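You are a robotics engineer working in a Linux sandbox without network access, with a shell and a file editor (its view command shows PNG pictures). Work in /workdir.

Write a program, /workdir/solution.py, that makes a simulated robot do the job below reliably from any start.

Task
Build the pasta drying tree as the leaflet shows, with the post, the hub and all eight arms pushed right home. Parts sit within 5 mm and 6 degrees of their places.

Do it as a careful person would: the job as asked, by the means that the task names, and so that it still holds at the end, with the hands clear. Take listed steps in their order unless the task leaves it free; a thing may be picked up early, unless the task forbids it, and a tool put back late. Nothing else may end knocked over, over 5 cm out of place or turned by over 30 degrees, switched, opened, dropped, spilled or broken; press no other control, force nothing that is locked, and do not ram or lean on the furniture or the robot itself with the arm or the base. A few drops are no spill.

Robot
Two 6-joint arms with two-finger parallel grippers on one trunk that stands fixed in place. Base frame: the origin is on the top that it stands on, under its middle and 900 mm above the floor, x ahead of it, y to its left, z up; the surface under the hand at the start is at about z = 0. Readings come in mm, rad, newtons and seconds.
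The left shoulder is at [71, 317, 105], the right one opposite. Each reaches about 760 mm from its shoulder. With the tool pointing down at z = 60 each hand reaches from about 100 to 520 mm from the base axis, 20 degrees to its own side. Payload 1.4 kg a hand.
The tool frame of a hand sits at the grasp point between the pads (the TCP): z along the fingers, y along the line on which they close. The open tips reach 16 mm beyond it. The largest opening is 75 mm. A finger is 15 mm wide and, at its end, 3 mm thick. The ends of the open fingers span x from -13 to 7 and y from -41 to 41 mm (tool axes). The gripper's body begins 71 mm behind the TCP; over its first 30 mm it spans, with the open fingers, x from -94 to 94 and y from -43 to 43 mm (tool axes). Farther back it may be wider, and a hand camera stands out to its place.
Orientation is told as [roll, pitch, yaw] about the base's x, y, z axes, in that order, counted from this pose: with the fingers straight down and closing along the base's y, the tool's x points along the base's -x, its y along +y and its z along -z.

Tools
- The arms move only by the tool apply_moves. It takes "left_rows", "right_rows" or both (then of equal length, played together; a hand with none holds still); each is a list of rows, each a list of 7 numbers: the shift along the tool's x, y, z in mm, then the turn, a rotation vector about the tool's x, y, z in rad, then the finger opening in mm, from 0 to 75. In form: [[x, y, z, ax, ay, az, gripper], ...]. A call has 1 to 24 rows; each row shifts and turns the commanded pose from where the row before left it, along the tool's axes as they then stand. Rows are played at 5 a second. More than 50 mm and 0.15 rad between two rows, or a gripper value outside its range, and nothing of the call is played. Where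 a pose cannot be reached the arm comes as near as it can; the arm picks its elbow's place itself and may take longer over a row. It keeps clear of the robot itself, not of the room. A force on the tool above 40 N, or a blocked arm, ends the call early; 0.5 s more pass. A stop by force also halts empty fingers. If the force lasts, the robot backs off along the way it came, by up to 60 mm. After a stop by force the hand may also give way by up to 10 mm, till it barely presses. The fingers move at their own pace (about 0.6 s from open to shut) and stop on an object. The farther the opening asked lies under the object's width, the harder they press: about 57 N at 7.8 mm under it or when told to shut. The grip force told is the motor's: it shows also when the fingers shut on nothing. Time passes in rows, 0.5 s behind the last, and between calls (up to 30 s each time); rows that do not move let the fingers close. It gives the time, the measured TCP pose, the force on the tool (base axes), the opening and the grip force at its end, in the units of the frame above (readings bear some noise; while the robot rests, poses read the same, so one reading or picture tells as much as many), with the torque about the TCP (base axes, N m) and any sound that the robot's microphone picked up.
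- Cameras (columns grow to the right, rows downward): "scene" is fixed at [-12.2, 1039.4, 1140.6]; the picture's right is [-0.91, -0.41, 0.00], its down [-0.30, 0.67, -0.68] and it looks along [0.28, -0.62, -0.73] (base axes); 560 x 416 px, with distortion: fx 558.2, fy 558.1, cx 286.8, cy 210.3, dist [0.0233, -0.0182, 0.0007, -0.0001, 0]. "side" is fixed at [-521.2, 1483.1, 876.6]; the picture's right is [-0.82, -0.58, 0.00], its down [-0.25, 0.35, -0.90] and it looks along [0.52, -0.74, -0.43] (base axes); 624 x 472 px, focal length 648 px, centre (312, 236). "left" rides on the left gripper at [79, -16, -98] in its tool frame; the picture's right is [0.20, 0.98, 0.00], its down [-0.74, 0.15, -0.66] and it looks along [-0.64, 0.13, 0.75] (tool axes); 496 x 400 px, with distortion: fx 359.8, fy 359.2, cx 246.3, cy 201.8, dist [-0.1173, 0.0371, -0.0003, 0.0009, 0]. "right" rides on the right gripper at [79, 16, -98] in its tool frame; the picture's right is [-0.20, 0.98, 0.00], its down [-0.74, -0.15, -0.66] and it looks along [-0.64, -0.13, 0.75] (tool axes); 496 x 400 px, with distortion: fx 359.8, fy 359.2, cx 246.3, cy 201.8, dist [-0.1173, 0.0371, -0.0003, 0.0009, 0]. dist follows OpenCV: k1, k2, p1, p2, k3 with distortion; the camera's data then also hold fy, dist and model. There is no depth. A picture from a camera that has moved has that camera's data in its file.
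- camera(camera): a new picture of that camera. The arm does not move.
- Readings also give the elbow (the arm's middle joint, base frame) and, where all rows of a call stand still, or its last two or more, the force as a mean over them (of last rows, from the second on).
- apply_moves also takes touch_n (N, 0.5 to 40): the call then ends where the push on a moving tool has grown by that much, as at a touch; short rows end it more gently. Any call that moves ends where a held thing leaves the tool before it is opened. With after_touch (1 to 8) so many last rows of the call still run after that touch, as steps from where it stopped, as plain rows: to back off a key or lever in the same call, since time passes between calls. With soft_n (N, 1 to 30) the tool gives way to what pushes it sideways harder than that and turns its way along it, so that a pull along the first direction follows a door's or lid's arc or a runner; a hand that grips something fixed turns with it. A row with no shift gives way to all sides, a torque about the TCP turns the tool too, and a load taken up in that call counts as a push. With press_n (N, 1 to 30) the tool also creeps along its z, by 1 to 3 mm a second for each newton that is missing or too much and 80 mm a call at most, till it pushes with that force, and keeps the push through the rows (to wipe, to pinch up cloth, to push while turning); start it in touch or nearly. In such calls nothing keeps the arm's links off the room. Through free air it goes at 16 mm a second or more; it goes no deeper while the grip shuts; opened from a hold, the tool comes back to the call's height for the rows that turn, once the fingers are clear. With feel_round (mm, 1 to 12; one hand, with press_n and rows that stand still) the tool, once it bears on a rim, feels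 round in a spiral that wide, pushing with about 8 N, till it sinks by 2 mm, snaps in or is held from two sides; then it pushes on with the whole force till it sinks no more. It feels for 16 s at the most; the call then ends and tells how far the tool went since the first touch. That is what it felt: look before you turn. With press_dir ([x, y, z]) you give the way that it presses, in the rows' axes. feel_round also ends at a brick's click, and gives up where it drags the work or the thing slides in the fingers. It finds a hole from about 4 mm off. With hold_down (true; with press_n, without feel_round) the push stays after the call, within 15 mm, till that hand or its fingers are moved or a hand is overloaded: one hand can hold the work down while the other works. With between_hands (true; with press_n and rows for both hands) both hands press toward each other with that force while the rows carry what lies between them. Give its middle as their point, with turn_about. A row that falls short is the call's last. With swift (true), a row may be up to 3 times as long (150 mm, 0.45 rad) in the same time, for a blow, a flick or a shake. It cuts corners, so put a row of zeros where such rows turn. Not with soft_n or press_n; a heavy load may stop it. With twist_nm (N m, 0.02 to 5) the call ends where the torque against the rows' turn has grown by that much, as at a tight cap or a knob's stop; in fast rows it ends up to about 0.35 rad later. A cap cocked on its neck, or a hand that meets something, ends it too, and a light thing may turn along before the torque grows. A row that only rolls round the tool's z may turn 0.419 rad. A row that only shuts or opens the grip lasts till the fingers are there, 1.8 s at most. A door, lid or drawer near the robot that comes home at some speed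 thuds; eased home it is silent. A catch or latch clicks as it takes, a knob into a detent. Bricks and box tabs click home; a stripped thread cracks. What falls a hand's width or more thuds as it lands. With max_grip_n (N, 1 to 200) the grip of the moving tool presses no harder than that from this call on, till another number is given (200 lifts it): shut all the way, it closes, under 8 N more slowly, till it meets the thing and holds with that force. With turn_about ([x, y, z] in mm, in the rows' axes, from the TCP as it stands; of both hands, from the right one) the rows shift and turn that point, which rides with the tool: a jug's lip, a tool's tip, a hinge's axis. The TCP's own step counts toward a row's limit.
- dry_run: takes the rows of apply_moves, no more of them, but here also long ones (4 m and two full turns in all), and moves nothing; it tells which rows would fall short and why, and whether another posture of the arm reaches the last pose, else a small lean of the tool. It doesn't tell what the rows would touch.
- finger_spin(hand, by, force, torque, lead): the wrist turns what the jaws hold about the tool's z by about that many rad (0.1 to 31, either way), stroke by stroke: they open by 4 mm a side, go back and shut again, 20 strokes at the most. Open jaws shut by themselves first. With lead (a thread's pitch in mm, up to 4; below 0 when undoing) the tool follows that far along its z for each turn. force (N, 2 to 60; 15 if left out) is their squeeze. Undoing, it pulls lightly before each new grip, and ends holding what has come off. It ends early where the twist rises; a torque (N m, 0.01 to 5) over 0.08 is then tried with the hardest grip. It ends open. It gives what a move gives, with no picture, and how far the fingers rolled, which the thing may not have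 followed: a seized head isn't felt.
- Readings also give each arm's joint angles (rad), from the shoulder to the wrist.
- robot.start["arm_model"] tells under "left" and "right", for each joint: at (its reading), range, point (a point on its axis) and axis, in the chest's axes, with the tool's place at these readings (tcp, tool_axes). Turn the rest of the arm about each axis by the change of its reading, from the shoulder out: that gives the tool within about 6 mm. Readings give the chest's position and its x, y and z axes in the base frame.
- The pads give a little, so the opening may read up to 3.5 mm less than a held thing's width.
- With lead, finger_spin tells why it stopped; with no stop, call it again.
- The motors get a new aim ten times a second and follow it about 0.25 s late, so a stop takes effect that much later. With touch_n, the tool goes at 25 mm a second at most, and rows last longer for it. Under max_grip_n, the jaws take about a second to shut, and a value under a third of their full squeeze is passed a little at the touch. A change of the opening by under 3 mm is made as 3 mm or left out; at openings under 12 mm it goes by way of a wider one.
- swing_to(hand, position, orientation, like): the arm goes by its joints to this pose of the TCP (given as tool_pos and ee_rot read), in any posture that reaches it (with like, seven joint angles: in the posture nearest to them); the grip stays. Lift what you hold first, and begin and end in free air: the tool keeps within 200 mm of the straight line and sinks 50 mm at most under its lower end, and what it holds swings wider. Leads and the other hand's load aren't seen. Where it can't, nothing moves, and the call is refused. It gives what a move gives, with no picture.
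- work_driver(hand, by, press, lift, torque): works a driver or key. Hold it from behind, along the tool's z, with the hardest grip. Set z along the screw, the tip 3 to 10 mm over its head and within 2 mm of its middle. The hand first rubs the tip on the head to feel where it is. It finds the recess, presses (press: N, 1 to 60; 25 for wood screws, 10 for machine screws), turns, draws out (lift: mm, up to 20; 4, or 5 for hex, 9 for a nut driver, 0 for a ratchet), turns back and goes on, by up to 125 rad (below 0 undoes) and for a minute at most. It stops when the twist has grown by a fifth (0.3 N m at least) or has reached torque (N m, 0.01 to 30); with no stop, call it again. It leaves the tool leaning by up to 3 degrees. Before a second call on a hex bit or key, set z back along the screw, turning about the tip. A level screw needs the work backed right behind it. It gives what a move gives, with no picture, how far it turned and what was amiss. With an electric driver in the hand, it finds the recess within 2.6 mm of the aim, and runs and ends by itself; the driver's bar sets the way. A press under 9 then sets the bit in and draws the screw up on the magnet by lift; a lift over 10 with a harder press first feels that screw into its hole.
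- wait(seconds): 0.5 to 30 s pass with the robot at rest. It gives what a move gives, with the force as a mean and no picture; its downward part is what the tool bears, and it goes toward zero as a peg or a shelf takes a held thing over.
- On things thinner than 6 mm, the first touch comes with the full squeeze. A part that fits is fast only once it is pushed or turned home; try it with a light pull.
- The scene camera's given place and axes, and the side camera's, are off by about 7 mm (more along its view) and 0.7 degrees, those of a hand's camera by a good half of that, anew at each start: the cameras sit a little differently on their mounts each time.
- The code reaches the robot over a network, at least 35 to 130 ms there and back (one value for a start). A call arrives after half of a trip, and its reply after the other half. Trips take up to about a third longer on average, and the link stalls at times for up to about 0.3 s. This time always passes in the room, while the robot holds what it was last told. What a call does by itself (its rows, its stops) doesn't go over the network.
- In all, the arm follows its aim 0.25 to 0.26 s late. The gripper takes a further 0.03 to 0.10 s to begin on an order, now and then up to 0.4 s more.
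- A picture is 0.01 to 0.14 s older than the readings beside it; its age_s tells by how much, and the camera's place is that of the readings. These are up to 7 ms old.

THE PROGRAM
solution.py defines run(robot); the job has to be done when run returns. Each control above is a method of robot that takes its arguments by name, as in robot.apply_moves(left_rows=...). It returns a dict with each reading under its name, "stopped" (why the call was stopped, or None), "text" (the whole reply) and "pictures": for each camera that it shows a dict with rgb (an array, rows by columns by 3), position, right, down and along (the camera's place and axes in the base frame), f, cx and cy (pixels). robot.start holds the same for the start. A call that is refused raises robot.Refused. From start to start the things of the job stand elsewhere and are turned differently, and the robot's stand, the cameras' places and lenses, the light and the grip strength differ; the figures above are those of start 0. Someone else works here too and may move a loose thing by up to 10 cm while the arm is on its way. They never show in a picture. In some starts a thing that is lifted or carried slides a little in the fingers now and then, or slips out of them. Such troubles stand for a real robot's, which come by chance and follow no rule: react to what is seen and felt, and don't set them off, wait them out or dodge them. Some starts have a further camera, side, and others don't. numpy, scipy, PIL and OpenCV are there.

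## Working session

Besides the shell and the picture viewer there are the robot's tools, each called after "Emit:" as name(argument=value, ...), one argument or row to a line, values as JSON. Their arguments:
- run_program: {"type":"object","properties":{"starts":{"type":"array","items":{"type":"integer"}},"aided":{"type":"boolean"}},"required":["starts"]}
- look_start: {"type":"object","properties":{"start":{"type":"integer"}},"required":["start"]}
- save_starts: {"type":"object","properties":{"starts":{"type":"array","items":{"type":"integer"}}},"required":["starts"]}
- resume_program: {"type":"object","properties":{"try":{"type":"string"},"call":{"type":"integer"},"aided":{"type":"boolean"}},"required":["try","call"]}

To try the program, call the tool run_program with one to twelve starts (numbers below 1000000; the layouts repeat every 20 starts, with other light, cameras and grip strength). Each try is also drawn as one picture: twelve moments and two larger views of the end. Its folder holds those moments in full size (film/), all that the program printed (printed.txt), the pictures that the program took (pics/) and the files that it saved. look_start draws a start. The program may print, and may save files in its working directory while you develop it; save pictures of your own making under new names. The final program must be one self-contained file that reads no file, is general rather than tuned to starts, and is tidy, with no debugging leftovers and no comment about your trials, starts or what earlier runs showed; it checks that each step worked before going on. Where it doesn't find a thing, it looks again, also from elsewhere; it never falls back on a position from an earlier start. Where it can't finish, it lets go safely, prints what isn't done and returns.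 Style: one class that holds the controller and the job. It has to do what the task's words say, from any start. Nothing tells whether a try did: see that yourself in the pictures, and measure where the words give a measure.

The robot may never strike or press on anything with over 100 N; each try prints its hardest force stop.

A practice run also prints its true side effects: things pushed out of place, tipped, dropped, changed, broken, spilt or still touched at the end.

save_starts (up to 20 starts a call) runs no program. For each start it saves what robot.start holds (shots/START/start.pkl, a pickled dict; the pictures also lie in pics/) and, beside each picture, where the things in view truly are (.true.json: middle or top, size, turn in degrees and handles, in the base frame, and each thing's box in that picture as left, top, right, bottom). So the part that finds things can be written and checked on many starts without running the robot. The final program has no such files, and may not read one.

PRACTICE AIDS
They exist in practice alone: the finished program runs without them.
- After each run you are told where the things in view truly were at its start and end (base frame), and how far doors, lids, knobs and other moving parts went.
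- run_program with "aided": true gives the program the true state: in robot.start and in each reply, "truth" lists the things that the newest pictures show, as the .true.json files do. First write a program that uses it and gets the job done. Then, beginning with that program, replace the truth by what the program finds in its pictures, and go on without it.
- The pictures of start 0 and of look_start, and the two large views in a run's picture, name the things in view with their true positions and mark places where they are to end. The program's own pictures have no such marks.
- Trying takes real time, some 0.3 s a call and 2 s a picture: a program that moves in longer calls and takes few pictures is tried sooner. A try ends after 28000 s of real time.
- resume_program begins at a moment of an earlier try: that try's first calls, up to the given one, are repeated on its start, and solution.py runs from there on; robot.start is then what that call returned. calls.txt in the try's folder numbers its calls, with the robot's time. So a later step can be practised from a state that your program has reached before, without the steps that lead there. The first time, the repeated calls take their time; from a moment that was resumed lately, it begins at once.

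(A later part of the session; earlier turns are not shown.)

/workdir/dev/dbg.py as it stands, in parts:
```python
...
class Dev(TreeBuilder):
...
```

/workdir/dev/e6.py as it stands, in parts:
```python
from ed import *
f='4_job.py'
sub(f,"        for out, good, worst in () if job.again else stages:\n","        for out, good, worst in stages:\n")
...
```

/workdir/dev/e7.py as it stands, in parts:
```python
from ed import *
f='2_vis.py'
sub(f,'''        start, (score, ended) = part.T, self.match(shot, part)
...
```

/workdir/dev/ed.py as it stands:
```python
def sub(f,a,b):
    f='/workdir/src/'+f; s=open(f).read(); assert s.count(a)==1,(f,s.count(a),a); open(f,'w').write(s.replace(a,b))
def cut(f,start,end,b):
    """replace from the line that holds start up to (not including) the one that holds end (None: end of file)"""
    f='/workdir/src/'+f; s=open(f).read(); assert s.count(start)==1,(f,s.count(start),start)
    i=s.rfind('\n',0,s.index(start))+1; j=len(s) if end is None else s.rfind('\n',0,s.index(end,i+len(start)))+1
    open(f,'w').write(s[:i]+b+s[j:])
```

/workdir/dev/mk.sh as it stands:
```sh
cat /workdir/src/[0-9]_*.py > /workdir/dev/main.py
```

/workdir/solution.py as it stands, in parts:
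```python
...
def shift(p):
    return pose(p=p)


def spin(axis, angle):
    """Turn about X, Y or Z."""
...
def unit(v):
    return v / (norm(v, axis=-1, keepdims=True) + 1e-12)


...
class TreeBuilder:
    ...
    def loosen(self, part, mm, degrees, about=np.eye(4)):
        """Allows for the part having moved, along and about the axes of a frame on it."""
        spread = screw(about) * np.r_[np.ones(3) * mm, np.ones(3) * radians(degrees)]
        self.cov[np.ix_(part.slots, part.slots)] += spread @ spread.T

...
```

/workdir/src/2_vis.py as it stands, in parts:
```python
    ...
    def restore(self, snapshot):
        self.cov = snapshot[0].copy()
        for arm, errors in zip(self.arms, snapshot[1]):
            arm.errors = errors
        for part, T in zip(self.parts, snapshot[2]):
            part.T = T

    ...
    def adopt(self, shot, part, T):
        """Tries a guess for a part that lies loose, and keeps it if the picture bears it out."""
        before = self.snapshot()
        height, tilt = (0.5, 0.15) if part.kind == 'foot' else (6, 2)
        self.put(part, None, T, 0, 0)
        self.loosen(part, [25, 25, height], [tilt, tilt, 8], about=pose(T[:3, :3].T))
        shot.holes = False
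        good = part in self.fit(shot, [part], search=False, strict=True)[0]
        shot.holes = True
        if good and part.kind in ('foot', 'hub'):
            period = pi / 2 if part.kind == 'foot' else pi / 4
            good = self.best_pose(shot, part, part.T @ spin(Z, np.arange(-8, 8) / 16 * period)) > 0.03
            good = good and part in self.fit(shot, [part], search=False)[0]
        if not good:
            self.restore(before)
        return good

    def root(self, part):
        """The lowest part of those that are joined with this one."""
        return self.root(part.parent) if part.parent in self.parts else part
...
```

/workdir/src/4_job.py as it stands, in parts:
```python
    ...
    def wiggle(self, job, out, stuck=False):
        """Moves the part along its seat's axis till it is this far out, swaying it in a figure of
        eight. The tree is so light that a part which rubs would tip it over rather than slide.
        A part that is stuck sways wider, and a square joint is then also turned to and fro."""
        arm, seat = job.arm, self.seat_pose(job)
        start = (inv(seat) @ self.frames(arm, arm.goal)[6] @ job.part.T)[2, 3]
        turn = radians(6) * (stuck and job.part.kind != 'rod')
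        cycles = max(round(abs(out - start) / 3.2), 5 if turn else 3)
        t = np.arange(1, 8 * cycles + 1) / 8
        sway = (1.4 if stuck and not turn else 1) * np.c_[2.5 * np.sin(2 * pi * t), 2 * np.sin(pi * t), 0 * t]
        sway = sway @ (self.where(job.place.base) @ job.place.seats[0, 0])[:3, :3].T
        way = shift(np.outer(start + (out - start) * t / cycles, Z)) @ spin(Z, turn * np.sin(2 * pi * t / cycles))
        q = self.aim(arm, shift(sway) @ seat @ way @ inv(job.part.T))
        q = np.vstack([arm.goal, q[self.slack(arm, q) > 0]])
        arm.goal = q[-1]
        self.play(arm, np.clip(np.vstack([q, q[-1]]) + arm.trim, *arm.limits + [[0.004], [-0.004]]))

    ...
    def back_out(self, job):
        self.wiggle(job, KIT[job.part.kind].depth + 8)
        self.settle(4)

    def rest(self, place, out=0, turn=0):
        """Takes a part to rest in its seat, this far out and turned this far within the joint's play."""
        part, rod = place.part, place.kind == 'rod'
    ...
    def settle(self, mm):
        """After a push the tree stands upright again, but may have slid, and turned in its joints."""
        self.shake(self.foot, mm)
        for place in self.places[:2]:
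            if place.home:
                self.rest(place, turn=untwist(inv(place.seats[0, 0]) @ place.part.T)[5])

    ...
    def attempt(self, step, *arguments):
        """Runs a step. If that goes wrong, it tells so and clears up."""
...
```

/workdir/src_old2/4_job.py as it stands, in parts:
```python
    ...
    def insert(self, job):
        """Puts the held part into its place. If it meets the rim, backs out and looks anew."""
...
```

```bash
cd /workdir; cp -r src src_old9; cd dev; python - <<'E'
from ed import *
sub('2_vis.py','''        if not good:
            self.restore(before)
        return good
''','''        if not good:
            self.restore(before)
        elif part is self.foot:  # one picture may show too little of its socket to tell its turn
            self.loosen(part, 0, 20 * Z)
        return good
''')
f='4_job.py'
sub(f,'''        self.settle(4)
''','''        self.settle(4)
        if job.part is self.post:  # the socket may be turned otherwise than was thought
            self.loosen(self.foot, 0, 20 * Z)
''')
sub(f,'''        way = shift(np.outer(start + (out - start) * t / cycles, Z)) @ spin(Z, turn * np.sin(2 * pi * t / cycles))
''','''        # The wrist trails its command, which swings the far end of the post the way the fingers point.
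        stray = 1.5 * (job.part is self.post) * np.sign(start - out) * unit(inv(job.part.T)[:3, 2] * [1, 1, 0])
        way = shift(np.outer(start + (out - start) * t / cycles, Z) - stray)
        way = way @ spin(Z, turn * np.sin(2 * pi * t / cycles))
''')
E
sh mk.sh; python -c "import main"; cat > x2.py <<'E'
import os
os.environ['OMP_NUM_THREADS']=os.environ['OPENBLAS_NUM_THREADS']='1'
import sys; sys.path.insert(0,'/workdir/dev')
from dbg import *
@guard
def run(robot,box):
    b=Dev(robot); box.append(b); b.attempt(b.rise); b.attempt(b.survey)
    for k in range(10):
        if not b.places[0].home: b.attempt(b.advance)
    print('\n'.join('Set> '+l.strip()[:60] for l in open('out.txt') if l.startswith(('job post','   lag'))))
E
cp x2.py ../solution.py; diff -r ../src ../src_old9
```

```text
diff -r ../src/2_vis.py ../src_old9/2_vis.py
390,391d389
<         elif part is self.foot:  # one picture may show too little of its socket to tell its turn
<             self.loosen(part, 0, 20 * Z)
diff -r ../src/4_job.py ../src_old9/4_job.py
427,430c427
<         # The wrist trails its command, which swings the far end of the post the way the fingers point.
<         stray = 1.5 * (job.part is self.post) * np.sign(start - out) * unit(inv(job.part.T)[:3, 2] * [1, 1, 0])
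<         way = shift(np.outer(start + (out - start) * t / cycles, Z) - stray)
<         way = way @ spin(Z, turn * np.sin(2 * pi * t / cycles))
---
>         way = shift(np.outer(start + (out - start) * t / cycles, Z)) @ spin(Z, turn * np.sin(2 * pi * t / cycles))
468,469d464
<         if job.part is self.post:  # the socket may be turned otherwise than was thought
<             self.loosen(self.foot, 0, 20 * Z)
```

Emit:
run_program(
  starts=[128,132,123,113,100,62,115,116,110,106,105,68],
  aided=true,
)

```text
start 128: the program ran to its end; ended at 200 s after 114 calls; force stops 0; side effects: none; picture: runs/051_start128/film.png
truly, at the start (base frame, mm): drying tree post middle [310.0, 120.0, 20.0], turned -90.0 degrees; drying tree hub middle [404.0, 416.0, 38.0], turned 28.0 degrees; drying arm middle [370.0, 494.0, 24.0], turned -90.0 degrees; drying arm middle [370.0, 538.0, 24.0], turned -90.0 degrees; drying arm middle [370.0, 582.0, 24.0], turned -90.0 degrees; drying arm middle [370.0, 626.0, 24.0], turned -90.0 degrees; drying arm middle [370.0, 44.0, 24.0], turned -90.0 degrees; drying arm middle [370.0, 0.0, 24.0], turned -90.0 degrees; drying arm middle [370.0, -44.0, 24.0], turned -90.0 degrees; drying arm middle [370.0, -88.0, 24.0], turned -90.0 degrees; pasta dough piece middle [270.0, -310.0, 8.0], turned 100.0 degrees; salad spinner lid middle [608.0, -170.0, 143.0], turned to -0.0 degrees (shut 0.0, open 100.0); spinner basket middle [610.0, -170.0, 57.0], turned to 0.0 degrees (shut 0.0, open 360.0); salad spinner middle [619.0, -170.0, 70.0], turned -90.0 degrees; salad spinner crank middle [657.0, -170.0, 184.0], turned to 0.0 degrees (shut 0.0, open 360.0); bean cup middle [239.0, 849.0, 35.0], turned 120.0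 degrees
truly, at the end (base frame, mm): drying tree post middle [365.0, 199.0, 144.0], turned 172.0 degrees; drying tree hub middle [404.0, 416.0, 38.0], turned 28.0 degrees; drying arm middle [370.0, 494.0, 24.0], turned -90.0 degrees; drying arm middle [370.0, 538.0, 24.0], turned -90.0 degrees; drying arm middle [370.0, 582.0, 24.0], turned -90.0 degrees; drying arm middle [370.0, 626.0, 24.0], turned -90.0 degrees; drying arm middle [370.0, 44.0, 24.0], turned -90.0 degrees; drying arm middle [370.0, 0.0, 24.0], turned -90.0 degrees; drying arm middle [370.0, -44.0, 24.0], turned -90.0 degrees; drying arm middle [370.0, -88.0, 24.0], turned -90.0 degrees; drying tree foot middle [365.0, 199.0, 21.0], turned -98.0 degrees; green pastry board middle [315.0, 270.0, 12.0], turned -90.0 degrees; salad spinner lid middle [608.0, -170.0, 143.0], turned to -0.0 degrees (shut 0.0, open 100.0); washed lettuce heart middle [638.0, 87.0, 16.0], turned 102.0 degrees; spinner basket middle [610.0, -170.0, 57.0], turned to 0.0 degrees (shut 0.0, open 360.0); salad spinner middle [619.0, -170.0, 70.0], turned -90.0 degrees
truly, parts that move: salad spinner lid turns from 0 (shut) to 100 (open) degrees: -0 at the start, -0 to -0 on the way, -0 at the end; spinner basket turns from 0 (shut) to 360 (open) degrees: 0 at the start, 0 to 0 on the way, 0 at the end; salad spinner crank turns from 0 (shut) to 360 (open) degrees: 0 at the start, 0 to 0 on the way, 0 at the end
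Set> job post 1 [316.96 118.6   20.28] place 0 right [ 6.5  0.  1
Set> lag [ 0.77  0.95 11.01] [ 0.58 -0.1  11.05] True True
Set> lag [0.75 0.69 0.65] [0.15 1.42 0.9 ] True True
real 336 s, cpu 53 s

start 132: the program ran to its end; ended at 523 s after 268 calls; force stops 0; side effects: none; picture: runs/051_start132/film.png
truly, at the start (base frame, mm): drying tree post middle [310.0, 120.0, 20.0], turned -90.0 degrees; drying tree hub middle [390.0, 415.0, 38.0], turned -90.0 degrees; drying arm middle [370.0, 494.0, 24.0], turned -90.0 degrees; drying arm middle [370.0, 538.0, 24.0], turned -90.0 degrees; drying arm middle [370.0, 582.0, 24.0], turned -90.0 degrees; drying arm middle [370.0, 626.0, 24.0], turned -90.0 degrees; drying arm middle [370.0, 44.0, 24.0], turned -90.0 degrees; drying arm middle [370.0, 0.0, 24.0], turned -90.0 degrees; drying arm middle [370.0, -44.0, 24.0], turned -90.0 degrees; drying arm middle [370.0, -88.0, 24.0], turned -90.0 degrees; pasta dough piece middle [270.0, -310.0, 8.0], turned 100.0 degrees; salad spinner lid middle [608.0, -170.0, 143.0], turned to -0.0 degrees (shut 0.0, open 100.0); bean cup middle [239.0, 849.0, 35.0], turned 120.0 degrees; spinner basket middle [610.0, -170.0, 57.0], turned to 0.0 degrees (shut 0.0, open 360.0); salad spinner middle [619.0, -170.0, 70.0], turned -90.0 degrees; salad spinner crank middle [657.0, -170.0, 184.0], turned to 0.0 degrees (shut 0.0, open 360.0)
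truly, at the end (base frame, mm): drying tree post middle [377.0, 181.0, 144.0], turned 81.0 degrees; drying tree hub middle [390.0, 415.0, 38.0], turned -90.0 degrees; drying arm middle [370.0, 495.0, 24.0], turned -90.0 degrees; drying arm middle [370.0, 539.0, 24.0], turned -90.0 degrees; drying arm middle [370.0, 583.0, 24.0], turned -90.0 degrees; drying arm middle [370.0, 627.0, 24.0], turned -90.0 degrees; drying arm middle [370.0, 45.0, 24.0], turned -90.0 degrees; drying arm middle [370.0, 1.0, 24.0], turned -90.0 degrees; drying arm middle [370.0, -43.0, 24.0], turned -90.0 degrees; drying arm middle [370.0, -87.0, 24.0], turned -90.0 degrees; green pastry board middle [315.0, 270.0, 12.0], turned -90.0 degrees; drying tree foot middle [377.0, 181.0, 21.0], turned -99.0 degrees; pasta dough piece middle [270.0, -310.0, 8.0], turned 100.0 degrees
truly, parts that move: salad spinner lid turns from 0 (shut) to 100 (open) degrees: -0 at the start, -0 to -0 on the way, -0 at the end; spinner basket turns from 0 (shut) to 360 (open) degrees: 0 at the start, 0 to 0 on the way, 0 at the end; salad spinner crank turns from 0 (shut) to 360 (open) degrees: 0 at the start, 0 to 0 on the way, 0 at the end; west bench drawer slides from 0 (shut) to 330 (open) mm: 0 at the start, 0 to 0 on the way, 0 at the end; middle bench drawer slides from 0 (shut) to 330 (open) mm: 0 at the start, 0 to 0 on the way, 0 at the end
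Setback: the move was stopped: stopped in row 3 (right hand): the arm was blocked; the commanded pose is now the measured one.
Setback: the foot has been moved.
Setback: the foot is not to be seen.
Set> job post 1 [305.47 126.18  20.42] place 0 right [ 6.5  0.  1
Set> job post 1 [307.98 122.34  18.69] place 0 left [ 6.5  0.  50
Set> lag [-0.81 -0.71 11.23] [-1.03 -0.2  11.11] True True
Set> lag [ 0.22 -0.45 -0.4 ] [-0.9   0.57 -0.73] True True
real 798 s, cpu 171 s

start 123: the program ran to its end; ended at 280 s after 173 calls; force stops 0; side effects: none; picture: runs/051_start123/film.png
truly, at the start (base frame, mm): drying tree post middle [360.0, 120.0, 20.0], turned -90.0 degrees; drying tree hub middle [387.0, 424.0, 38.0], turned -157.0 degrees; drying arm middle [420.0, 494.0, 24.0], turned -90.0 degrees; drying arm middle [420.0, 538.0, 24.0], turned -90.0 degrees; drying arm middle [420.0, 582.0, 24.0], turned -90.0 degrees; drying arm middle [420.0, 626.0, 24.0], turned -90.0 degrees; drying arm middle [420.0, 44.0, 24.0], turned -90.0 degrees; drying arm middle [420.0, 0.0, 24.0], turned -90.0 degrees; drying arm middle [420.0, -44.0, 24.0], turned -90.0 degrees; drying arm middle [420.0, -88.0, 24.0], turned -90.0 degrees; pasta dough piece middle [320.0, -310.0, 8.0], turned 100.0 degrees; salad spinner lid middle [658.0, -170.0, 143.0], turned to -0.0 degrees (shut 0.0, open 100.0); spinner basket middle [660.0, -170.0, 57.0], turned to 0.0 degrees (shut 0.0, open 360.0); salad spinner middle [669.0, -170.0, 70.0], turned -90.0 degrees; salad spinner crank middle [707.0, -170.0, 184.0], turned to 0.0 degrees (shut 0.0, open 360.0); bean cup middle [289.0, 849.0, 35.0], turned 120.0 degrees
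truly, at the end (base frame, mm): drying tree post middle [381.0, 185.0, 144.0], turned 172.0 degrees; drying tree hub middle [387.0, 424.0, 38.0], turned -157.0 degrees; drying arm middle [420.0, 494.0, 24.0], turned -90.0 degrees; drying arm middle [420.0, 538.0, 24.0], turned -90.0 degrees; drying arm middle [420.0, 582.0, 24.0], turned -90.0 degrees; drying arm middle [420.0, 626.0, 24.0], turned -90.0 degrees; drying arm middle [420.0, 44.0, 24.0], turned -90.0 degrees; drying arm middle [420.0, 0.0, 24.0], turned -90.0 degrees; drying arm middle [420.0, -44.0, 24.0], turned -90.0 degrees; drying arm middle [420.0, -88.0, 24.0], turned -90.0 degrees; drying tree foot middle [381.0, 185.0, 21.0], turned -98.0 degrees; green pastry board middle [365.0, 270.0, 12.0], turned -90.0 degrees; salad spinner lid middle [658.0, -170.0, 143.0], turned to -0.0 degrees (shut 0.0, open 100.0); pasta dough piece middle [320.0, -310.0, 8.0], turned 100.0 degrees; spinner basket middle [660.0, -170.0, 57.0], turned to 0.0 degrees (shut 0.0, open 360.0); salad spinner middle [669.0, -170.0, 70.0], turned -90.0 degrees
truly, parts that move: salad spinner lid turns from 0 (shut) to 100 (open) degrees: -0 at the start, -0 to -0 on the way, -0 at the end; spinner basket turns from 0 (shut) to 360 (open) degrees: 0 at the start, 0 to 0 on the way, 0 at the end; salad spinner crank turns from 0 (shut) to 360 (open) degrees: 0 at the start, 0 to 0 on the way, 0 at the end
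Set> job post 1 [356.2  124.73  20.78] place 0 right [ 6.5  0.  3
Set> lag [ 2.11  4.45 18.25] [ 1.13  4.58 18.25] True True
Set> lag [ 1.79  8.28 19.64] [ 2.94  6.74 19.61] True True
Set> lag [ 1.81  1.99 17.57] [ 0.    5.03 17.06] True True
Set> lag [2.68 2.17 8.83] [ 3.32 -1.08  8.44] True True
Set> lag [2.81 2.11 0.72] [ 1.92  1.72 -0.99] True True
real 426 s, cpu 68 s

start 113: the program ran to its end; ended at 928 s after 508 calls; force stops 0; side effects: drier post is still touched; picture: runs/051_start113/film.png
truly, at the start (base frame, mm): drying tree post middle [360.0, 70.0, 20.0], turned -90.0 degrees; drying tree hub middle [463.0, 324.0, 38.0], turned 91.0 degrees; drying arm middle [420.0, 444.0, 24.0], turned -90.0 degrees; drying arm middle [420.0, 488.0, 24.0], turned -90.0 degrees; drying arm middle [420.0, 532.0, 24.0], turned -90.0 degrees; drying arm middle [420.0, 576.0, 24.0], turned -90.0 degrees; drying arm middle [420.0, -6.0, 24.0], turned -90.0 degrees; drying arm middle [420.0, -50.0, 24.0], turned -90.0 degrees; drying arm middle [420.0, -94.0, 24.0], turned -90.0 degrees; drying arm middle [420.0, -138.0, 24.0], turned -90.0 degrees; pasta dough piece middle [320.0, -360.0, 8.0], turned 100.0 degrees; salad spinner lid middle [658.0, -220.0, 143.0], turned to -0.0 degrees (shut 0.0, open 100.0); spinner basket middle [660.0, -220.0, 57.0], turned to 0.0 degrees (shut 0.0, open 360.0); salad spinner middle [669.0, -220.0, 70.0], turned -90.0 degrees; bean cup middle [289.0, 799.0, 35.0], turned 120.0 degrees; salad spinner crank middle [707.0, -220.0, 184.0], turned to 0.0 degrees (shut 0.0, open 360.0)
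truly, at the end (base frame, mm): drying tree post middle [171.0, 297.0, 226.0], turned -153.0 degrees; drying tree hub middle [463.0, 324.0, 38.0], turned 91.0 degrees; drying arm middle [420.0, 444.0, 24.0], turned -90.0 degrees; drying arm middle [420.0, 488.0, 24.0], turned -90.0 degrees; drying arm middle [420.0, 532.0, 24.0], turned -90.0 degrees; drying arm middle [420.0, 576.0, 24.0], turned -90.0 degrees; drying arm middle [420.0, -6.0, 24.0], turned -90.0 degrees; drying arm middle [420.0, -50.0, 24.0], turned -90.0 degrees; drying arm middle [420.0, -94.0, 24.0], turned -90.0 degrees; drying arm middle [420.0, -138.0, 24.0], turned -90.0 degrees; drying tree foot middle [179.0, 301.0, 19.0], turned -80.0 degrees; green pastry board middle [365.0, 220.0, 12.0], turned -90.0 degrees; bean cup middle [289.0, 799.0, 35.0], turned 120.0 degrees
truly, parts that move: salad spinner lid turns from 0 (shut) to 100 (open) degrees: -0 at the start, -0 to -0 on the way, -0 at the end; spinner basket turns from 0 (shut) to 360 (open) degrees: 0 at the start, 0 to 0 on the way, 0 at the end; salad spinner crank turns from 0 (shut) to 360 (open) degrees: 0 at the start, 0 to 0 on the way, 0 at the end; citrus press ram slides from 0 (shut) to 45 (open) mm: 0 at the start, 0 to 0 on the way, 0 at the end
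Setback: the foot has been moved.
Setback: the foot has been moved.
Setback: the foot is not to be seen.
Setback: the foot is not to be seen.
Setback: the foot is not to be seen.
Setback: the foot is not to be seen.
Setback: the post and its place are not seen well enough.
Setback: the post and its place are not seen well enough.
Setback: the post and its place are not seen well enough.
Set> job post 1 [362.81  69.07  19.96] place 0 right [ 6.5  0.  3
Set> job post 1 [362.62  69.07  20.99] place 0 right [ 6.5  0.  5
real 1032 s, cpu 272 s

start 100: the program ran to its end; ended at 176 s after 102 calls; force stops 0; side effects: none; picture: runs/051_start100/film.png
truly, at the start (base frame, mm): drying tree post middle [360.0, 70.0, 20.0], turned -90.0 degrees; drying tree hub middle [440.0, 365.0, 38.0], turned -90.0 degrees; drying arm middle [420.0, 444.0, 24.0], turned -90.0 degrees; drying arm middle [420.0, 488.0, 24.0], turned -90.0 degrees; drying arm middle [420.0, 532.0, 24.0], turned -90.0 degrees; drying arm middle [420.0, 576.0, 24.0], turned -90.0 degrees; drying arm middle [420.0, -6.0, 24.0], turned -90.0 degrees; drying arm middle [420.0, -50.0, 24.0], turned -90.0 degrees; drying arm middle [420.0, -94.0, 24.0], turned -90.0 degrees; drying arm middle [420.0, -138.0, 24.0], turned -90.0 degrees; pasta dough piece middle [320.0, -360.0, 8.0], turned 100.0 degrees; salad spinner lid middle [658.0, -220.0, 143.0], turned to -0.0 degrees (shut 0.0, open 100.0); spinner basket middle [660.0, -220.0, 57.0], turned to 0.0 degrees (shut 0.0, open 360.0); salad spinner middle [669.0, -220.0, 70.0], turned -90.0 degrees; bean cup middle [289.0, 799.0, 35.0], turned 120.0 degrees; salad spinner crank middle [707.0, -220.0, 184.0], turned to 0.0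 degrees (shut 0.0, open 360.0)
truly, at the end (base frame, mm): drying tree post middle [375.0, 186.0, 144.0], turned 170.0 degrees; drying tree hub middle [440.0, 365.0, 38.0], turned -90.0 degrees; drying arm middle [420.0, 444.0, 24.0], turned -90.0 degrees; drying arm middle [420.0, 488.0, 24.0], turned -90.0 degrees; drying arm middle [420.0, 532.0, 24.0], turned -90.0 degrees; drying arm middle [420.0, 576.0, 24.0], turned -90.0 degrees; drying arm middle [420.0, -6.0, 24.0], turned -90.0 degrees; drying arm middle [420.0, -50.0, 24.0], turned -90.0 degrees; drying arm middle [420.0, -94.0, 24.0], turned -90.0 degrees; drying arm middle [420.0, -138.0, 24.0], turned -90.0 degrees; drying tree foot middle [375.0, 186.0, 21.0], turned -100.0 degrees; green pastry board middle [365.0, 220.0, 12.0], turned -90.0 degrees; salad spinner lid middle [658.0, -220.0, 143.0], turned to -0.0 degrees (shut 0.0, open 100.0); washed lettuce heart middle [688.0, 37.0, 16.0], turned 102.0 degrees; pasta dough piece middle [320.0, -360.0, 8.0], turned 100.0 degrees; spinner basket middle [660.0, -220.0, 57.0], turned to 0.0 degrees (shut 0.0, open 360.0)
truly, parts that move: salad spinner lid turns from 0 (shut) to 100 (open) degrees: -0 at the start, -0 to -0 on the way, -0 at the end; spinner basket turns from 0 (shut) to 360 (open) degrees: 0 at the start, 0 to 0 on the way, 0 at the end; salad spinner crank turns from 0 (shut) to 360 (open) degrees: 0 at the start, 0 to 0 on the way, 0 at the end; mill hopper turns from 0 (shut) to 90 (open) degrees: 0 at the start, 0 to 0 on the way, 0 at the end
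Set> job post 1 [355.68  76.62  19.89] place 0 right [ 6.5  0.  5
Set> lag [-0.94 -0.29 10.39] [ 0.06 -0.12 10.75] True True
Set> lag [-0.81  0.18 -1.73] [ 0.06  1.37 -1.25] True True
real 291 s, cpu 45 s

start 62: the program ran to its end; ended at 193 s after 115 calls; force stops 0; side effects: none; picture: runs/051_start62/film.png
truly, at the start (base frame, mm): drying tree post middle [360.0, 70.0, 20.0], turned -90.0 degrees; drying tree hub middle [440.0, 365.0, 38.0], turned -90.0 degrees; drying arm middle [420.0, 444.0, 24.0], turned -90.0 degrees; drying arm middle [420.0, 488.0, 24.0], turned -90.0 degrees; drying arm middle [420.0, 532.0, 24.0], turned -90.0 degrees; drying arm middle [420.0, 576.0, 24.0], turned -90.0 degrees; drying arm middle [420.0, -6.0, 24.0], turned -90.0 degrees; drying arm middle [420.0, -50.0, 24.0], turned -90.0 degrees; drying arm middle [420.0, -94.0, 24.0], turned -90.0 degrees; drying arm middle [420.0, -138.0, 24.0], turned -90.0 degrees; pasta dough piece middle [320.0, -360.0, 8.0], turned 100.0 degrees; salad spinner lid middle [658.0, -220.0, 143.0], turned to -0.0 degrees (shut 0.0, open 100.0); spinner basket middle [660.0, -220.0, 57.0], turned to 0.0 degrees (shut 0.0, open 360.0); salad spinner middle [669.0, -220.0, 70.0], turned -90.0 degrees; bean cup middle [289.0, 799.0, 35.0], turned 120.0 degrees; salad spinner crank middle [707.0, -220.0, 184.0], turned to 0.0 degrees (shut 0.0, open 360.0)
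truly, at the end (base frame, mm): drying tree post middle [367.0, 199.0, 144.0], turned 82.0 degrees; drying tree hub middle [440.0, 365.0, 38.0], turned -90.0 degrees; drying arm middle [420.0, 444.0, 24.0], turned -90.0 degrees; drying arm middle [420.0, 488.0, 24.0], turned -90.0 degrees; drying arm middle [420.0, 532.0, 24.0], turned -90.0 degrees; drying arm middle [420.0, 576.0, 24.0], turned -90.0 degrees; drying arm middle [420.0, -6.0, 24.0], turned -90.0 degrees; drying arm middle [420.0, -50.0, 24.0], turned -90.0 degrees; drying arm middle [420.0, -94.0, 24.0], turned -90.0 degrees; drying arm middle [420.0, -138.0, 24.0], turned -90.0 degrees; drying tree foot middle [367.0, 199.0, 21.0], turned -98.0 degrees; green pastry board middle [365.0, 220.0, 12.0], turned -90.0 degrees; salad spinner lid middle [658.0, -220.0, 143.0], turned to -0.0 degrees (shut 0.0, open 100.0); washed lettuce heart middle [688.0, 37.0, 16.0], turned 102.0 degrees; salad spinner crank middle [707.0, -220.0, 184.0], turned to 0.0 degrees (shut 0.0, open 360.0); spinner basket middle [660.0, -220.0, 57.0], turned to 0.0 degrees (shut 0.0, open 360.0)
truly, parts that move: salad spinner lid turns from 0 (shut) to 100 (open) degrees: -0 at the start, -0 to -0 on the way, -0 at the end; spinner basket turns from 0 (shut) to 360 (open) degrees: 0 at the start, 0 to 0 on the way, 0 at the end; salad spinner crank turns from 0 (shut) to 360 (open) degrees: 0 at the start, 0 to 0 on the way, 0 at the end; mill hopper turns from 0 (shut) to 90 (open) degrees: 0 at the start, 0 to 0 on the way, 0 at the end
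Set> job post 1 [367.37  73.8   20.99] place 0 left [ 6.5  0.  85
Set> lag [ 0.94 -1.14  7.82] [ 1.76 -0.13  8.79] True True
Set> lag [ 2.31 -1.92 -0.73] [6.12 1.44 0.26] True True
real 314 s, cpu 45 s

start 115: the program ran to its end; ended at 188 s after 119 calls; force stops 0; side effects: none; picture: runs/051_start115/film.png
truly, at the start (base frame, mm): drying tree post middle [360.0, 70.0, 20.0], turned -90.0 degrees; drying tree hub middle [440.0, 365.0, 38.0], turned -90.0 degrees; drying arm middle [420.0, 444.0, 24.0], turned -90.0 degrees; drying arm middle [420.0, 488.0, 24.0], turned -90.0 degrees; drying arm middle [420.0, 532.0, 24.0], turned -90.0 degrees; drying arm middle [420.0, 576.0, 24.0], turned -90.0 degrees; drying arm middle [420.0, -6.0, 24.0], turned -90.0 degrees; drying arm middle [420.0, -50.0, 24.0], turned -90.0 degrees; drying arm middle [420.0, -94.0, 24.0], turned -90.0 degrees; drying arm middle [420.0, -138.0, 24.0], turned -90.0 degrees; pasta dough piece middle [320.0, -360.0, 8.0], turned 100.0 degrees; salad spinner lid middle [658.0, -220.0, 143.0], turned to -0.0 degrees (shut 0.0, open 100.0); spinner basket middle [660.0, -220.0, 57.0], turned to 0.0 degrees (shut 0.0, open 360.0); salad spinner middle [669.0, -220.0, 70.0], turned -90.0 degrees; bean cup middle [289.0, 799.0, 35.0], turned 120.0 degrees; salad spinner crank middle [707.0, -220.0, 184.0], turned to 0.0 degrees (shut 0.0, open 360.0)
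truly, at the end (base frame, mm): drying tree post middle [377.0, 189.0, 144.0], turned 171.0 degrees; drying tree hub middle [440.0, 365.0, 38.0], turned -90.0 degrees; drying arm middle [420.0, 444.0, 24.0], turned -90.0 degrees; drying arm middle [420.0, 488.0, 24.0], turned -90.0 degrees; drying arm middle [420.0, 532.0, 24.0], turned -90.0 degrees; drying arm middle [420.0, 576.0, 24.0], turned -90.0 degrees; drying arm middle [420.0, -6.0, 24.0], turned -90.0 degrees; drying arm middle [420.0, -50.0, 24.0], turned -90.0 degrees; drying arm middle [420.0, -94.0, 24.0], turned -90.0 degrees; drying arm middle [420.0, -138.0, 24.0], turned -90.0 degrees; drying tree foot middle [377.0, 189.0, 21.0], turned -99.0 degrees; green pastry board middle [365.0, 220.0, 12.0], turned -90.0 degrees; bean cup middle [289.0, 799.0, 35.0], turned 120.0 degrees; drying tree leaflet middle [640.0, 300.0, 133.0], turned -90.0 degrees; washed lettuce heart middle [688.0, 37.0, 16.0], turned 102.0 degrees
truly, parts that move: salad spinner lid turns from 0 (shut) to 100 (open) degrees: -0 at the start, -0 to -0 on the way, -0 at the end; spinner basket turns from 0 (shut) to 360 (open) degrees: 0 at the start, 0 to 0 on the way, 0 at the end; salad spinner crank turns from 0 (shut) to 360 (open) degrees: 0 at the start, 0 to 0 on the way, 0 at the end
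Set> job post 1 [356.2   68.72  20.43] place 0 right [ 6.5  0.  5
Set> lag [ 0.81  1.63 17.47] [ 0.78  3.67 17.22] True True
Set> lag [0.09 0.84 7.92] [ 2.25 -2.96  8.62] True True
Set> lag [0.16 1.94 0.58] [ 1.37 -0.85  0.9 ] True True
real 311 s, cpu 43 s

start 116: the program ran to its end; ended at 166 s after 98 calls; force stops 0; side effects: none; picture: runs/051_start116/film.png
truly, at the start (base frame, mm): drying tree post middle [360.0, 120.0, 20.0], turned -90.0 degrees; drying tree hub middle [464.0, 416.0, 38.0], turned 160.0 degrees; drying arm middle [420.0, 494.0, 24.0], turned -90.0 degrees; drying arm middle [420.0, 538.0, 24.0], turned -90.0 degrees; drying arm middle [420.0, 582.0, 24.0], turned -90.0 degrees; drying arm middle [420.0, 626.0, 24.0], turned -90.0 degrees; drying arm middle [420.0, 44.0, 24.0], turned -90.0 degrees; drying arm middle [420.0, 0.0, 24.0], turned -90.0 degrees; drying arm middle [420.0, -88.0, 24.0], turned -90.0 degrees; pasta dough piece middle [320.0, -310.0, 8.0], turned 100.0 degrees; bean cup middle [289.0, 849.0, 35.0], turned 120.0 degrees; salad spinner lid middle [658.0, -170.0, 143.0], turned to -0.0 degrees (shut 0.0, open 100.0); spinner basket middle [660.0, -170.0, 57.0], turned to 0.0 degrees (shut 0.0, open 360.0); salad spinner middle [669.0, -170.0, 70.0], turned -90.0 degrees; salad spinner crank middle [707.0, -170.0, 184.0], turned to 0.0 degrees (shut 0.0, open 360.0); drying tree foot middle [325.0, 270.0, 21.0], turned -90.0 degrees
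truly, at the end (base frame, mm): drying tree post middle [378.0, 185.0, 144.0], turned 171.0 degrees; drying tree hub middle [464.0, 416.0, 38.0], turned 160.0 degrees; drying arm middle [420.0, 494.0, 24.0], turned -90.0 degrees; drying arm middle [420.0, 538.0, 24.0], turned -90.0 degrees; drying arm middle [420.0, 582.0, 24.0], turned -90.0 degrees; drying arm middle [420.0, 626.0, 24.0], turned -90.0 degrees; drying arm middle [420.0, 44.0, 24.0], turned -90.0 degrees; drying arm middle [420.0, 0.0, 24.0], turned -90.0 degrees; drying arm middle [420.0, -44.0, 24.0], turned -90.0 degrees; drying arm middle [420.0, -88.0, 24.0], turned -90.0 degrees; drying tree foot middle [378.0, 185.0, 21.0], turned -99.0 degrees; pasta dough piece middle [320.0, -310.0, 8.0], turned 100.0 degrees; green pastry board middle [365.0, 270.0, 12.0], turned -90.0 degrees; salad spinner lid middle [658.0, -170.0, 143.0], turned to -0.0 degrees (shut 0.0, open 100.0); spinner basket middle [660.0, -170.0, 57.0], turned to 0.0 degrees (shut 0.0, open 360.0); salad spinner middle [669.0, -170.0, 70.0], turned -90.0 degrees
truly, parts that move: salad spinner lid turns from 0 (shut) to 100 (open) degrees: -0 at the start, -0 to -0 on the way, -0 at the end; spinner basket turns from 0 (shut) to 360 (open) degrees: 0 at the start, 0 to 0 on the way, 0 at the end; salad spinner crank turns from 0 (shut) to 360 (open) degrees: 0 at the start, 0 to 0 on the way, 0 at the end
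Set> job post 1 [356.69 134.85  21.12] place 0 right [ 6.5  0.  5
Set> lag [-0.55 -0.58 13.67] [-0.88  0.85 13.81] True True
Set> lag [0.18 0.18 0.46] [-0.67  1.36  0.42] True True
real 285 s, cpu 43 s

start 110: the program ran to its end; ended at 196 s after 110 calls; force stops 0; side effects: none; picture: runs/051_start110/film.png
truly, at the start (base frame, mm): drying tree post middle [360.0, 20.0, 20.0], turned -90.0 degrees; drying tree hub middle [464.0, 318.0, 38.0], turned -102.0 degrees; drying arm middle [420.0, 394.0, 24.0], turned -90.0 degrees; drying arm middle [420.0, 438.0, 24.0], turned -90.0 degrees; drying arm middle [420.0, 482.0, 24.0], turned -90.0 degrees; drying arm middle [420.0, 526.0, 24.0], turned -90.0 degrees; drying arm middle [420.0, -56.0, 24.0], turned -90.0 degrees; drying arm middle [420.0, -100.0, 24.0], turned -90.0 degrees; drying arm middle [420.0, -144.0, 24.0], turned -90.0 degrees; drying arm middle [420.0, -188.0, 24.0], turned -90.0 degrees; green pastry board middle [365.0, 170.0, 12.0], turned -90.0 degrees; drying tree foot middle [325.0, 170.0, 21.0], turned -90.0 degrees; pasta dough piece middle [320.0, -410.0, 8.0], turned 100.0 degrees; drying tree leaflet middle [640.0, 250.0, 133.0], turned -90.0 degrees; salad spinner lid middle [658.0, -270.0, 143.0], turned to -0.0 degrees (shut 0.0, open 100.0); spinner basket middle [660.0, -270.0, 57.0], turned to 0.0 degrees (shut 0.0, open 360.0)
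truly, at the end (base frame, mm): drying tree post middle [373.0, 158.0, 144.0], turned -9.0 degrees; drying tree hub middle [464.0, 318.0, 38.0], turned -102.0 degrees; drying arm middle [420.0, 394.0, 24.0], turned -90.0 degrees; drying arm middle [420.0, 438.0, 24.0], turned -90.0 degrees; drying arm middle [420.0, 482.0, 24.0], turned -90.0 degrees; drying arm middle [420.0, 526.0, 24.0], turned -90.0 degrees; drying arm middle [420.0, -56.0, 24.0], turned -90.0 degrees; drying arm middle [420.0, -100.0, 24.0], turned -90.0 degrees; drying arm middle [420.0, -144.0, 24.0], turned -90.0 degrees; drying arm middle [420.0, -188.0, 24.0], turned -90.0 degrees; drying tree foot middle [373.0, 158.0, 21.0], turned -98.0 degrees; green pastry board middle [365.0, 170.0, 12.0], turned -90.0 degrees; pasta dough piece middle [320.0, -410.0, 8.0], turned 100.0 degrees; drying tree leaflet middle [640.0, 250.0, 133.0], turned -90.0 degrees
truly, parts that move: salad spinner lid turns from 0 (shut) to 100 (open) degrees: -0 at the start, -0 to -0 on the way, -0 at the end; spinner basket turns from 0 (shut) to 360 (open) degrees: 0 at the start, 0 to 0 on the way, 0 at the end; salad spinner crank turns from 0 (shut) to 360 (open) degrees: 0 at the start, 0 to 0 on the way, 0 at the end; middle bench drawer slides from 0 (shut) to 330 (open) mm: 0 at the start, 0 to 0 on the way, 0 at the end
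Set> job post 1 [356.73  23.04  20.06] place 0 left [  6.5   0.  
Set> lag [ 0.03  0.86 11.56] [ 1.23 -0.06 11.32] True True
Set> lag [ 0.79 -1.43  2.09] [ 1.16 -3.4   0.6 ] True True
real 323 s, cpu 55 s

start 106: the program ran to its end; ended at 215 s after 133 calls; force stops 0; side effects: none; picture: runs/051_start106/film.png
truly, at the start (base frame, mm): drying tree post middle [360.0, 20.0, 20.0], turned -90.0 degrees; drying tree hub middle [440.0, 315.0, 38.0], turned -90.0 degrees; drying arm middle [420.0, 394.0, 24.0], turned -90.0 degrees; drying arm middle [420.0, 438.0, 24.0], turned -90.0 degrees; drying arm middle [420.0, 482.0, 24.0], turned -90.0 degrees; drying arm middle [420.0, 526.0, 24.0], turned -90.0 degrees; drying arm middle [420.0, -56.0, 24.0], turned -90.0 degrees; drying arm middle [420.0, -100.0, 24.0], turned -90.0 degrees; drying arm middle [420.0, -144.0, 24.0], turned -90.0 degrees; drying arm middle [420.0, -188.0, 24.0], turned -90.0 degrees; green pastry board middle [365.0, 170.0, 12.0], turned -90.0 degrees; drying tree foot middle [325.0, 170.0, 21.0], turned -90.0 degrees; pasta dough piece middle [320.0, -410.0, 8.0], turned 100.0 degrees; drying tree leaflet middle [640.0, 250.0, 133.0], turned -90.0 degrees; salad spinner lid middle [658.0, -270.0, 143.0], turned to -0.0 degrees (shut 0.0, open 100.0); spinner basket middle [660.0, -270.0, 57.0], turned to 0.0 degrees (shut 0.0, open 360.0)
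truly, at the end (base frame, mm): drying tree post middle [365.0, 177.0, 144.0], turned 81.0 degrees; drying tree hub middle [440.0, 315.0, 38.0], turned -90.0 degrees; drying arm middle [420.0, 394.0, 24.0], turned -90.0 degrees; drying arm middle [420.0, 438.0, 24.0], turned -90.0 degrees; drying arm middle [420.0, 482.0, 24.0], turned -90.0 degrees; drying arm middle [420.0, 526.0, 24.0], turned -90.0 degrees; drying arm middle [420.0, -56.0, 24.0], turned -90.0 degrees; drying arm middle [420.0, -100.0, 24.0], turned -90.0 degrees; drying arm middle [420.0, -144.0, 24.0], turned -90.0 degrees; drying arm middle [420.0, -188.0, 24.0], turned -90.0 degrees; drying tree foot middle [365.0, 177.0, 21.0], turned -98.0 degrees; green pastry board middle [365.0, 170.0, 12.0], turned -90.0 degrees; pasta dough piece middle [320.0, -410.0, 8.0], turned 100.0 degrees; drying tree leaflet middle [640.0, 250.0, 133.0], turned -90.0 degrees
truly, parts that move: salad spinner lid turns from 0 (shut) to 100 (open) degrees: -0 at the start, -0 to -0 on the way, -0 at the end; spinner basket turns from 0 (shut) to 360 (open) degrees: 0 at the start, 0 to 0 on the way, 0 at the end; salad spinner crank turns from 0 (shut) to 360 (open) degrees: 0 at the start, 0 to 0 on the way, 0 at the end
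Setback: the move was stopped: stopped in row 10 (left hand): the held thing left the tool; the commanded pose is now the measured one.
Set> job post 1 [359.4   16.62  20.56] place 0 left [  6.5   0.  
Set> job post 1 [322.75  43.23  18.9 ] place 0 left [ 6.5  0.  15
Set> lag [-2.51 -0.3  10.21] [-2.15 -0.38 10.25] True True
Set> lag [-0.79 -0.01  0.32] [2.34 0.23 1.07] True True
real 357 s, cpu 63 s

start 105: the program ran to its end; ended at 183 s after 106 calls; force stops 0; side effects: none; picture: runs/051_start105/film.png
truly, at the start (base frame, mm): drying tree post middle [360.0, 70.0, 20.0], turned -90.0 degrees; drying tree hub middle [473.0, 323.0, 38.0], turned 41.0 degrees; drying arm middle [420.0, 444.0, 24.0], turned -90.0 degrees; drying arm middle [420.0, 488.0, 24.0], turned -90.0 degrees; drying arm middle [420.0, 532.0, 24.0], turned -90.0 degrees; drying arm middle [420.0, 576.0, 24.0], turned -90.0 degrees; drying arm middle [420.0, -6.0, 24.0], turned -90.0 degrees; drying arm middle [420.0, -50.0, 24.0], turned -90.0 degrees; drying arm middle [420.0, -94.0, 24.0], turned -90.0 degrees; drying arm middle [420.0, -138.0, 24.0], turned -90.0 degrees; pasta dough piece middle [320.0, -360.0, 8.0], turned 100.0 degrees; bean cup middle [289.0, 799.0, 35.0], turned 120.0 degrees; salad spinner lid middle [658.0, -220.0, 143.0], turned to -0.0 degrees (shut 0.0, open 100.0); spinner basket middle [660.0, -220.0, 57.0], turned to 0.0 degrees (shut 0.0, open 360.0); salad spinner middle [669.0, -220.0, 70.0], turned -90.0 degrees; salad spinner crank middle [707.0, -220.0, 184.0], turned to 0.0 degrees (shut 0.0, open 360.0)
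truly, at the end (base frame, mm): drying tree post middle [387.0, 182.0, 144.0], turned -99.0 degrees; drying tree hub middle [473.0, 323.0, 38.0], turned 41.0 degrees; drying arm middle [420.0, 444.0, 24.0], turned -90.0 degrees; drying arm middle [420.0, 488.0, 24.0], turned -90.0 degrees; drying arm middle [420.0, 532.0, 24.0], turned -90.0 degrees; drying arm middle [420.0, 576.0, 24.0], turned -90.0 degrees; drying arm middle [420.0, -6.0, 24.0], turned -90.0 degrees; drying arm middle [420.0, -50.0, 24.0], turned -90.0 degrees; drying arm middle [420.0, -94.0, 24.0], turned -90.0 degrees; drying arm middle [420.0, -138.0, 24.0], turned -90.0 degrees; green pastry board middle [365.0, 220.0, 12.0], turned -90.0 degrees; drying tree foot middle [387.0, 182.0, 21.0], turned -99.0 degrees; pasta dough piece middle [320.0, -360.0, 8.0], turned 100.0 degrees; drying tree leaflet middle [640.0, 300.0, 133.0], turned -90.0 degrees
truly, parts that move: salad spinner lid turns from 0 (shut) to 100 (open) degrees: -0 at the start, -0 to -0 on the way, -0 at the end; spinner basket turns from 0 (shut) to 360 (open) degrees: 0 at the start, 0 to 0 on the way, 0 at the end; salad spinner crank turns from 0 (shut) to 360 (open) degrees: 0 at the start, 0 to 0 on the way, 0 at the end; middle bench drawer slides from 0 (shut) to 330 (open) mm: 0 at the start, 0 to 0 on the way, 0 at the end
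Set> job post 1 [351.07  75.99  19.92] place 0 left [ 6.5  0.  30
Set> lag [-0.32  0.35  9.65] [-1.56  0.07  9.65] True True
Set> lag [ 0.21 -0.07  2.42] [ 1.44 -1.66  2.78] True True
real 311 s, cpu 47 s

start 68: the program ran to its end; ended at 188 s after 109 calls; force stops 0; side effects: none; picture: runs/051_start68/film.png
truly, at the start (base frame, mm): drying tree post middle [310.0, 120.0, 20.0], turned -90.0 degrees; drying tree hub middle [404.0, 416.0, 38.0], turned 28.0 degrees; drying arm middle [370.0, 494.0, 24.0], turned -90.0 degrees; drying arm middle [370.0, 538.0, 24.0], turned -90.0 degrees; drying arm middle [370.0, 582.0, 24.0], turned -90.0 degrees; drying arm middle [370.0, 626.0, 24.0], turned -90.0 degrees; drying arm middle [370.0, 44.0, 24.0], turned -90.0 degrees; drying arm middle [370.0, 0.0, 24.0], turned -90.0 degrees; drying arm middle [370.0, -44.0, 24.0], turned -90.0 degrees; drying arm middle [370.0, -88.0, 24.0], turned -90.0 degrees; pasta dough piece middle [270.0, -310.0, 8.0], turned 100.0 degrees; salad spinner lid middle [608.0, -170.0, 143.0], turned to -0.0 degrees (shut 0.0, open 100.0); spinner basket middle [610.0, -170.0, 57.0], turned to 0.0 degrees (shut 0.0, open 360.0); salad spinner middle [619.0, -170.0, 70.0], turned -90.0 degrees; salad spinner crank middle [657.0, -170.0, 184.0], turned to 0.0 degrees (shut 0.0, open 360.0); bean cup middle [239.0, 849.0, 35.0], turned 120.0 degrees
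truly, at the end (base frame, mm): drying tree post middle [367.0, 205.0, 144.0], turned 172.0 degrees; drying tree hub middle [404.0, 416.0, 38.0], turned 28.0 degrees; drying arm middle [370.0, 494.0, 24.0], turned -90.0 degrees; drying arm middle [370.0, 538.0, 24.0], turned -90.0 degrees; drying arm middle [370.0, 582.0, 24.0], turned -90.0 degrees; drying arm middle [370.0, 626.0, 24.0], turned -90.0 degrees; drying arm middle [370.0, 44.0, 24.0], turned -90.0 degrees; drying arm middle [370.0, 0.0, 24.0], turned -90.0 degrees; drying arm middle [370.0, -44.0, 24.0], turned -90.0 degrees; drying arm middle [370.0, -88.0, 24.0], turned -90.0 degrees; drying tree foot middle [367.0, 205.0, 21.0], turned -98.0 degrees; green pastry board middle [315.0, 270.0, 12.0], turned -90.0 degrees; bean cup middle [239.0, 849.0, 35.0], turned 120.0 degrees; salad spinner lid middle [608.0, -170.0, 143.0], turned to -0.0 degrees (shut 0.0, open 100.0); pasta dough piece middle [270.0, -310.0, 8.0], turned 100.0 degrees; washed lettuce heart middle [638.0, 87.0, 16.0], turned 102.0 degrees
truly, parts that move: salad spinner lid turns from 0 (shut) to 100 (open) degrees: -0 at the start, -0 to -0 on the way, -0 at the end; spinner basket turns from 0 (shut) to 360 (open) degrees: 0 at the start, 0 to 0 on the way, 0 at the end; salad spinner crank turns from 0 (shut) to 360 (open) degrees: 0 at the start, 0 to 0 on the way, 0 at the end
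Set> job post 1 [307.86 111.78  20.26] place 0 right [ 6.5  0.  1
Set> lag [ 0.86  1.36 16.75] [ 0.18  2.66 17.14] True True
Set> lag [ 0.71  0.5  11.26] [ 0.98 -0.82 11.41] True True
Set> lag [0.32 0.31 1.54] [0.48 1.73 1.95] True True
real 342 s, cpu 54 s
```

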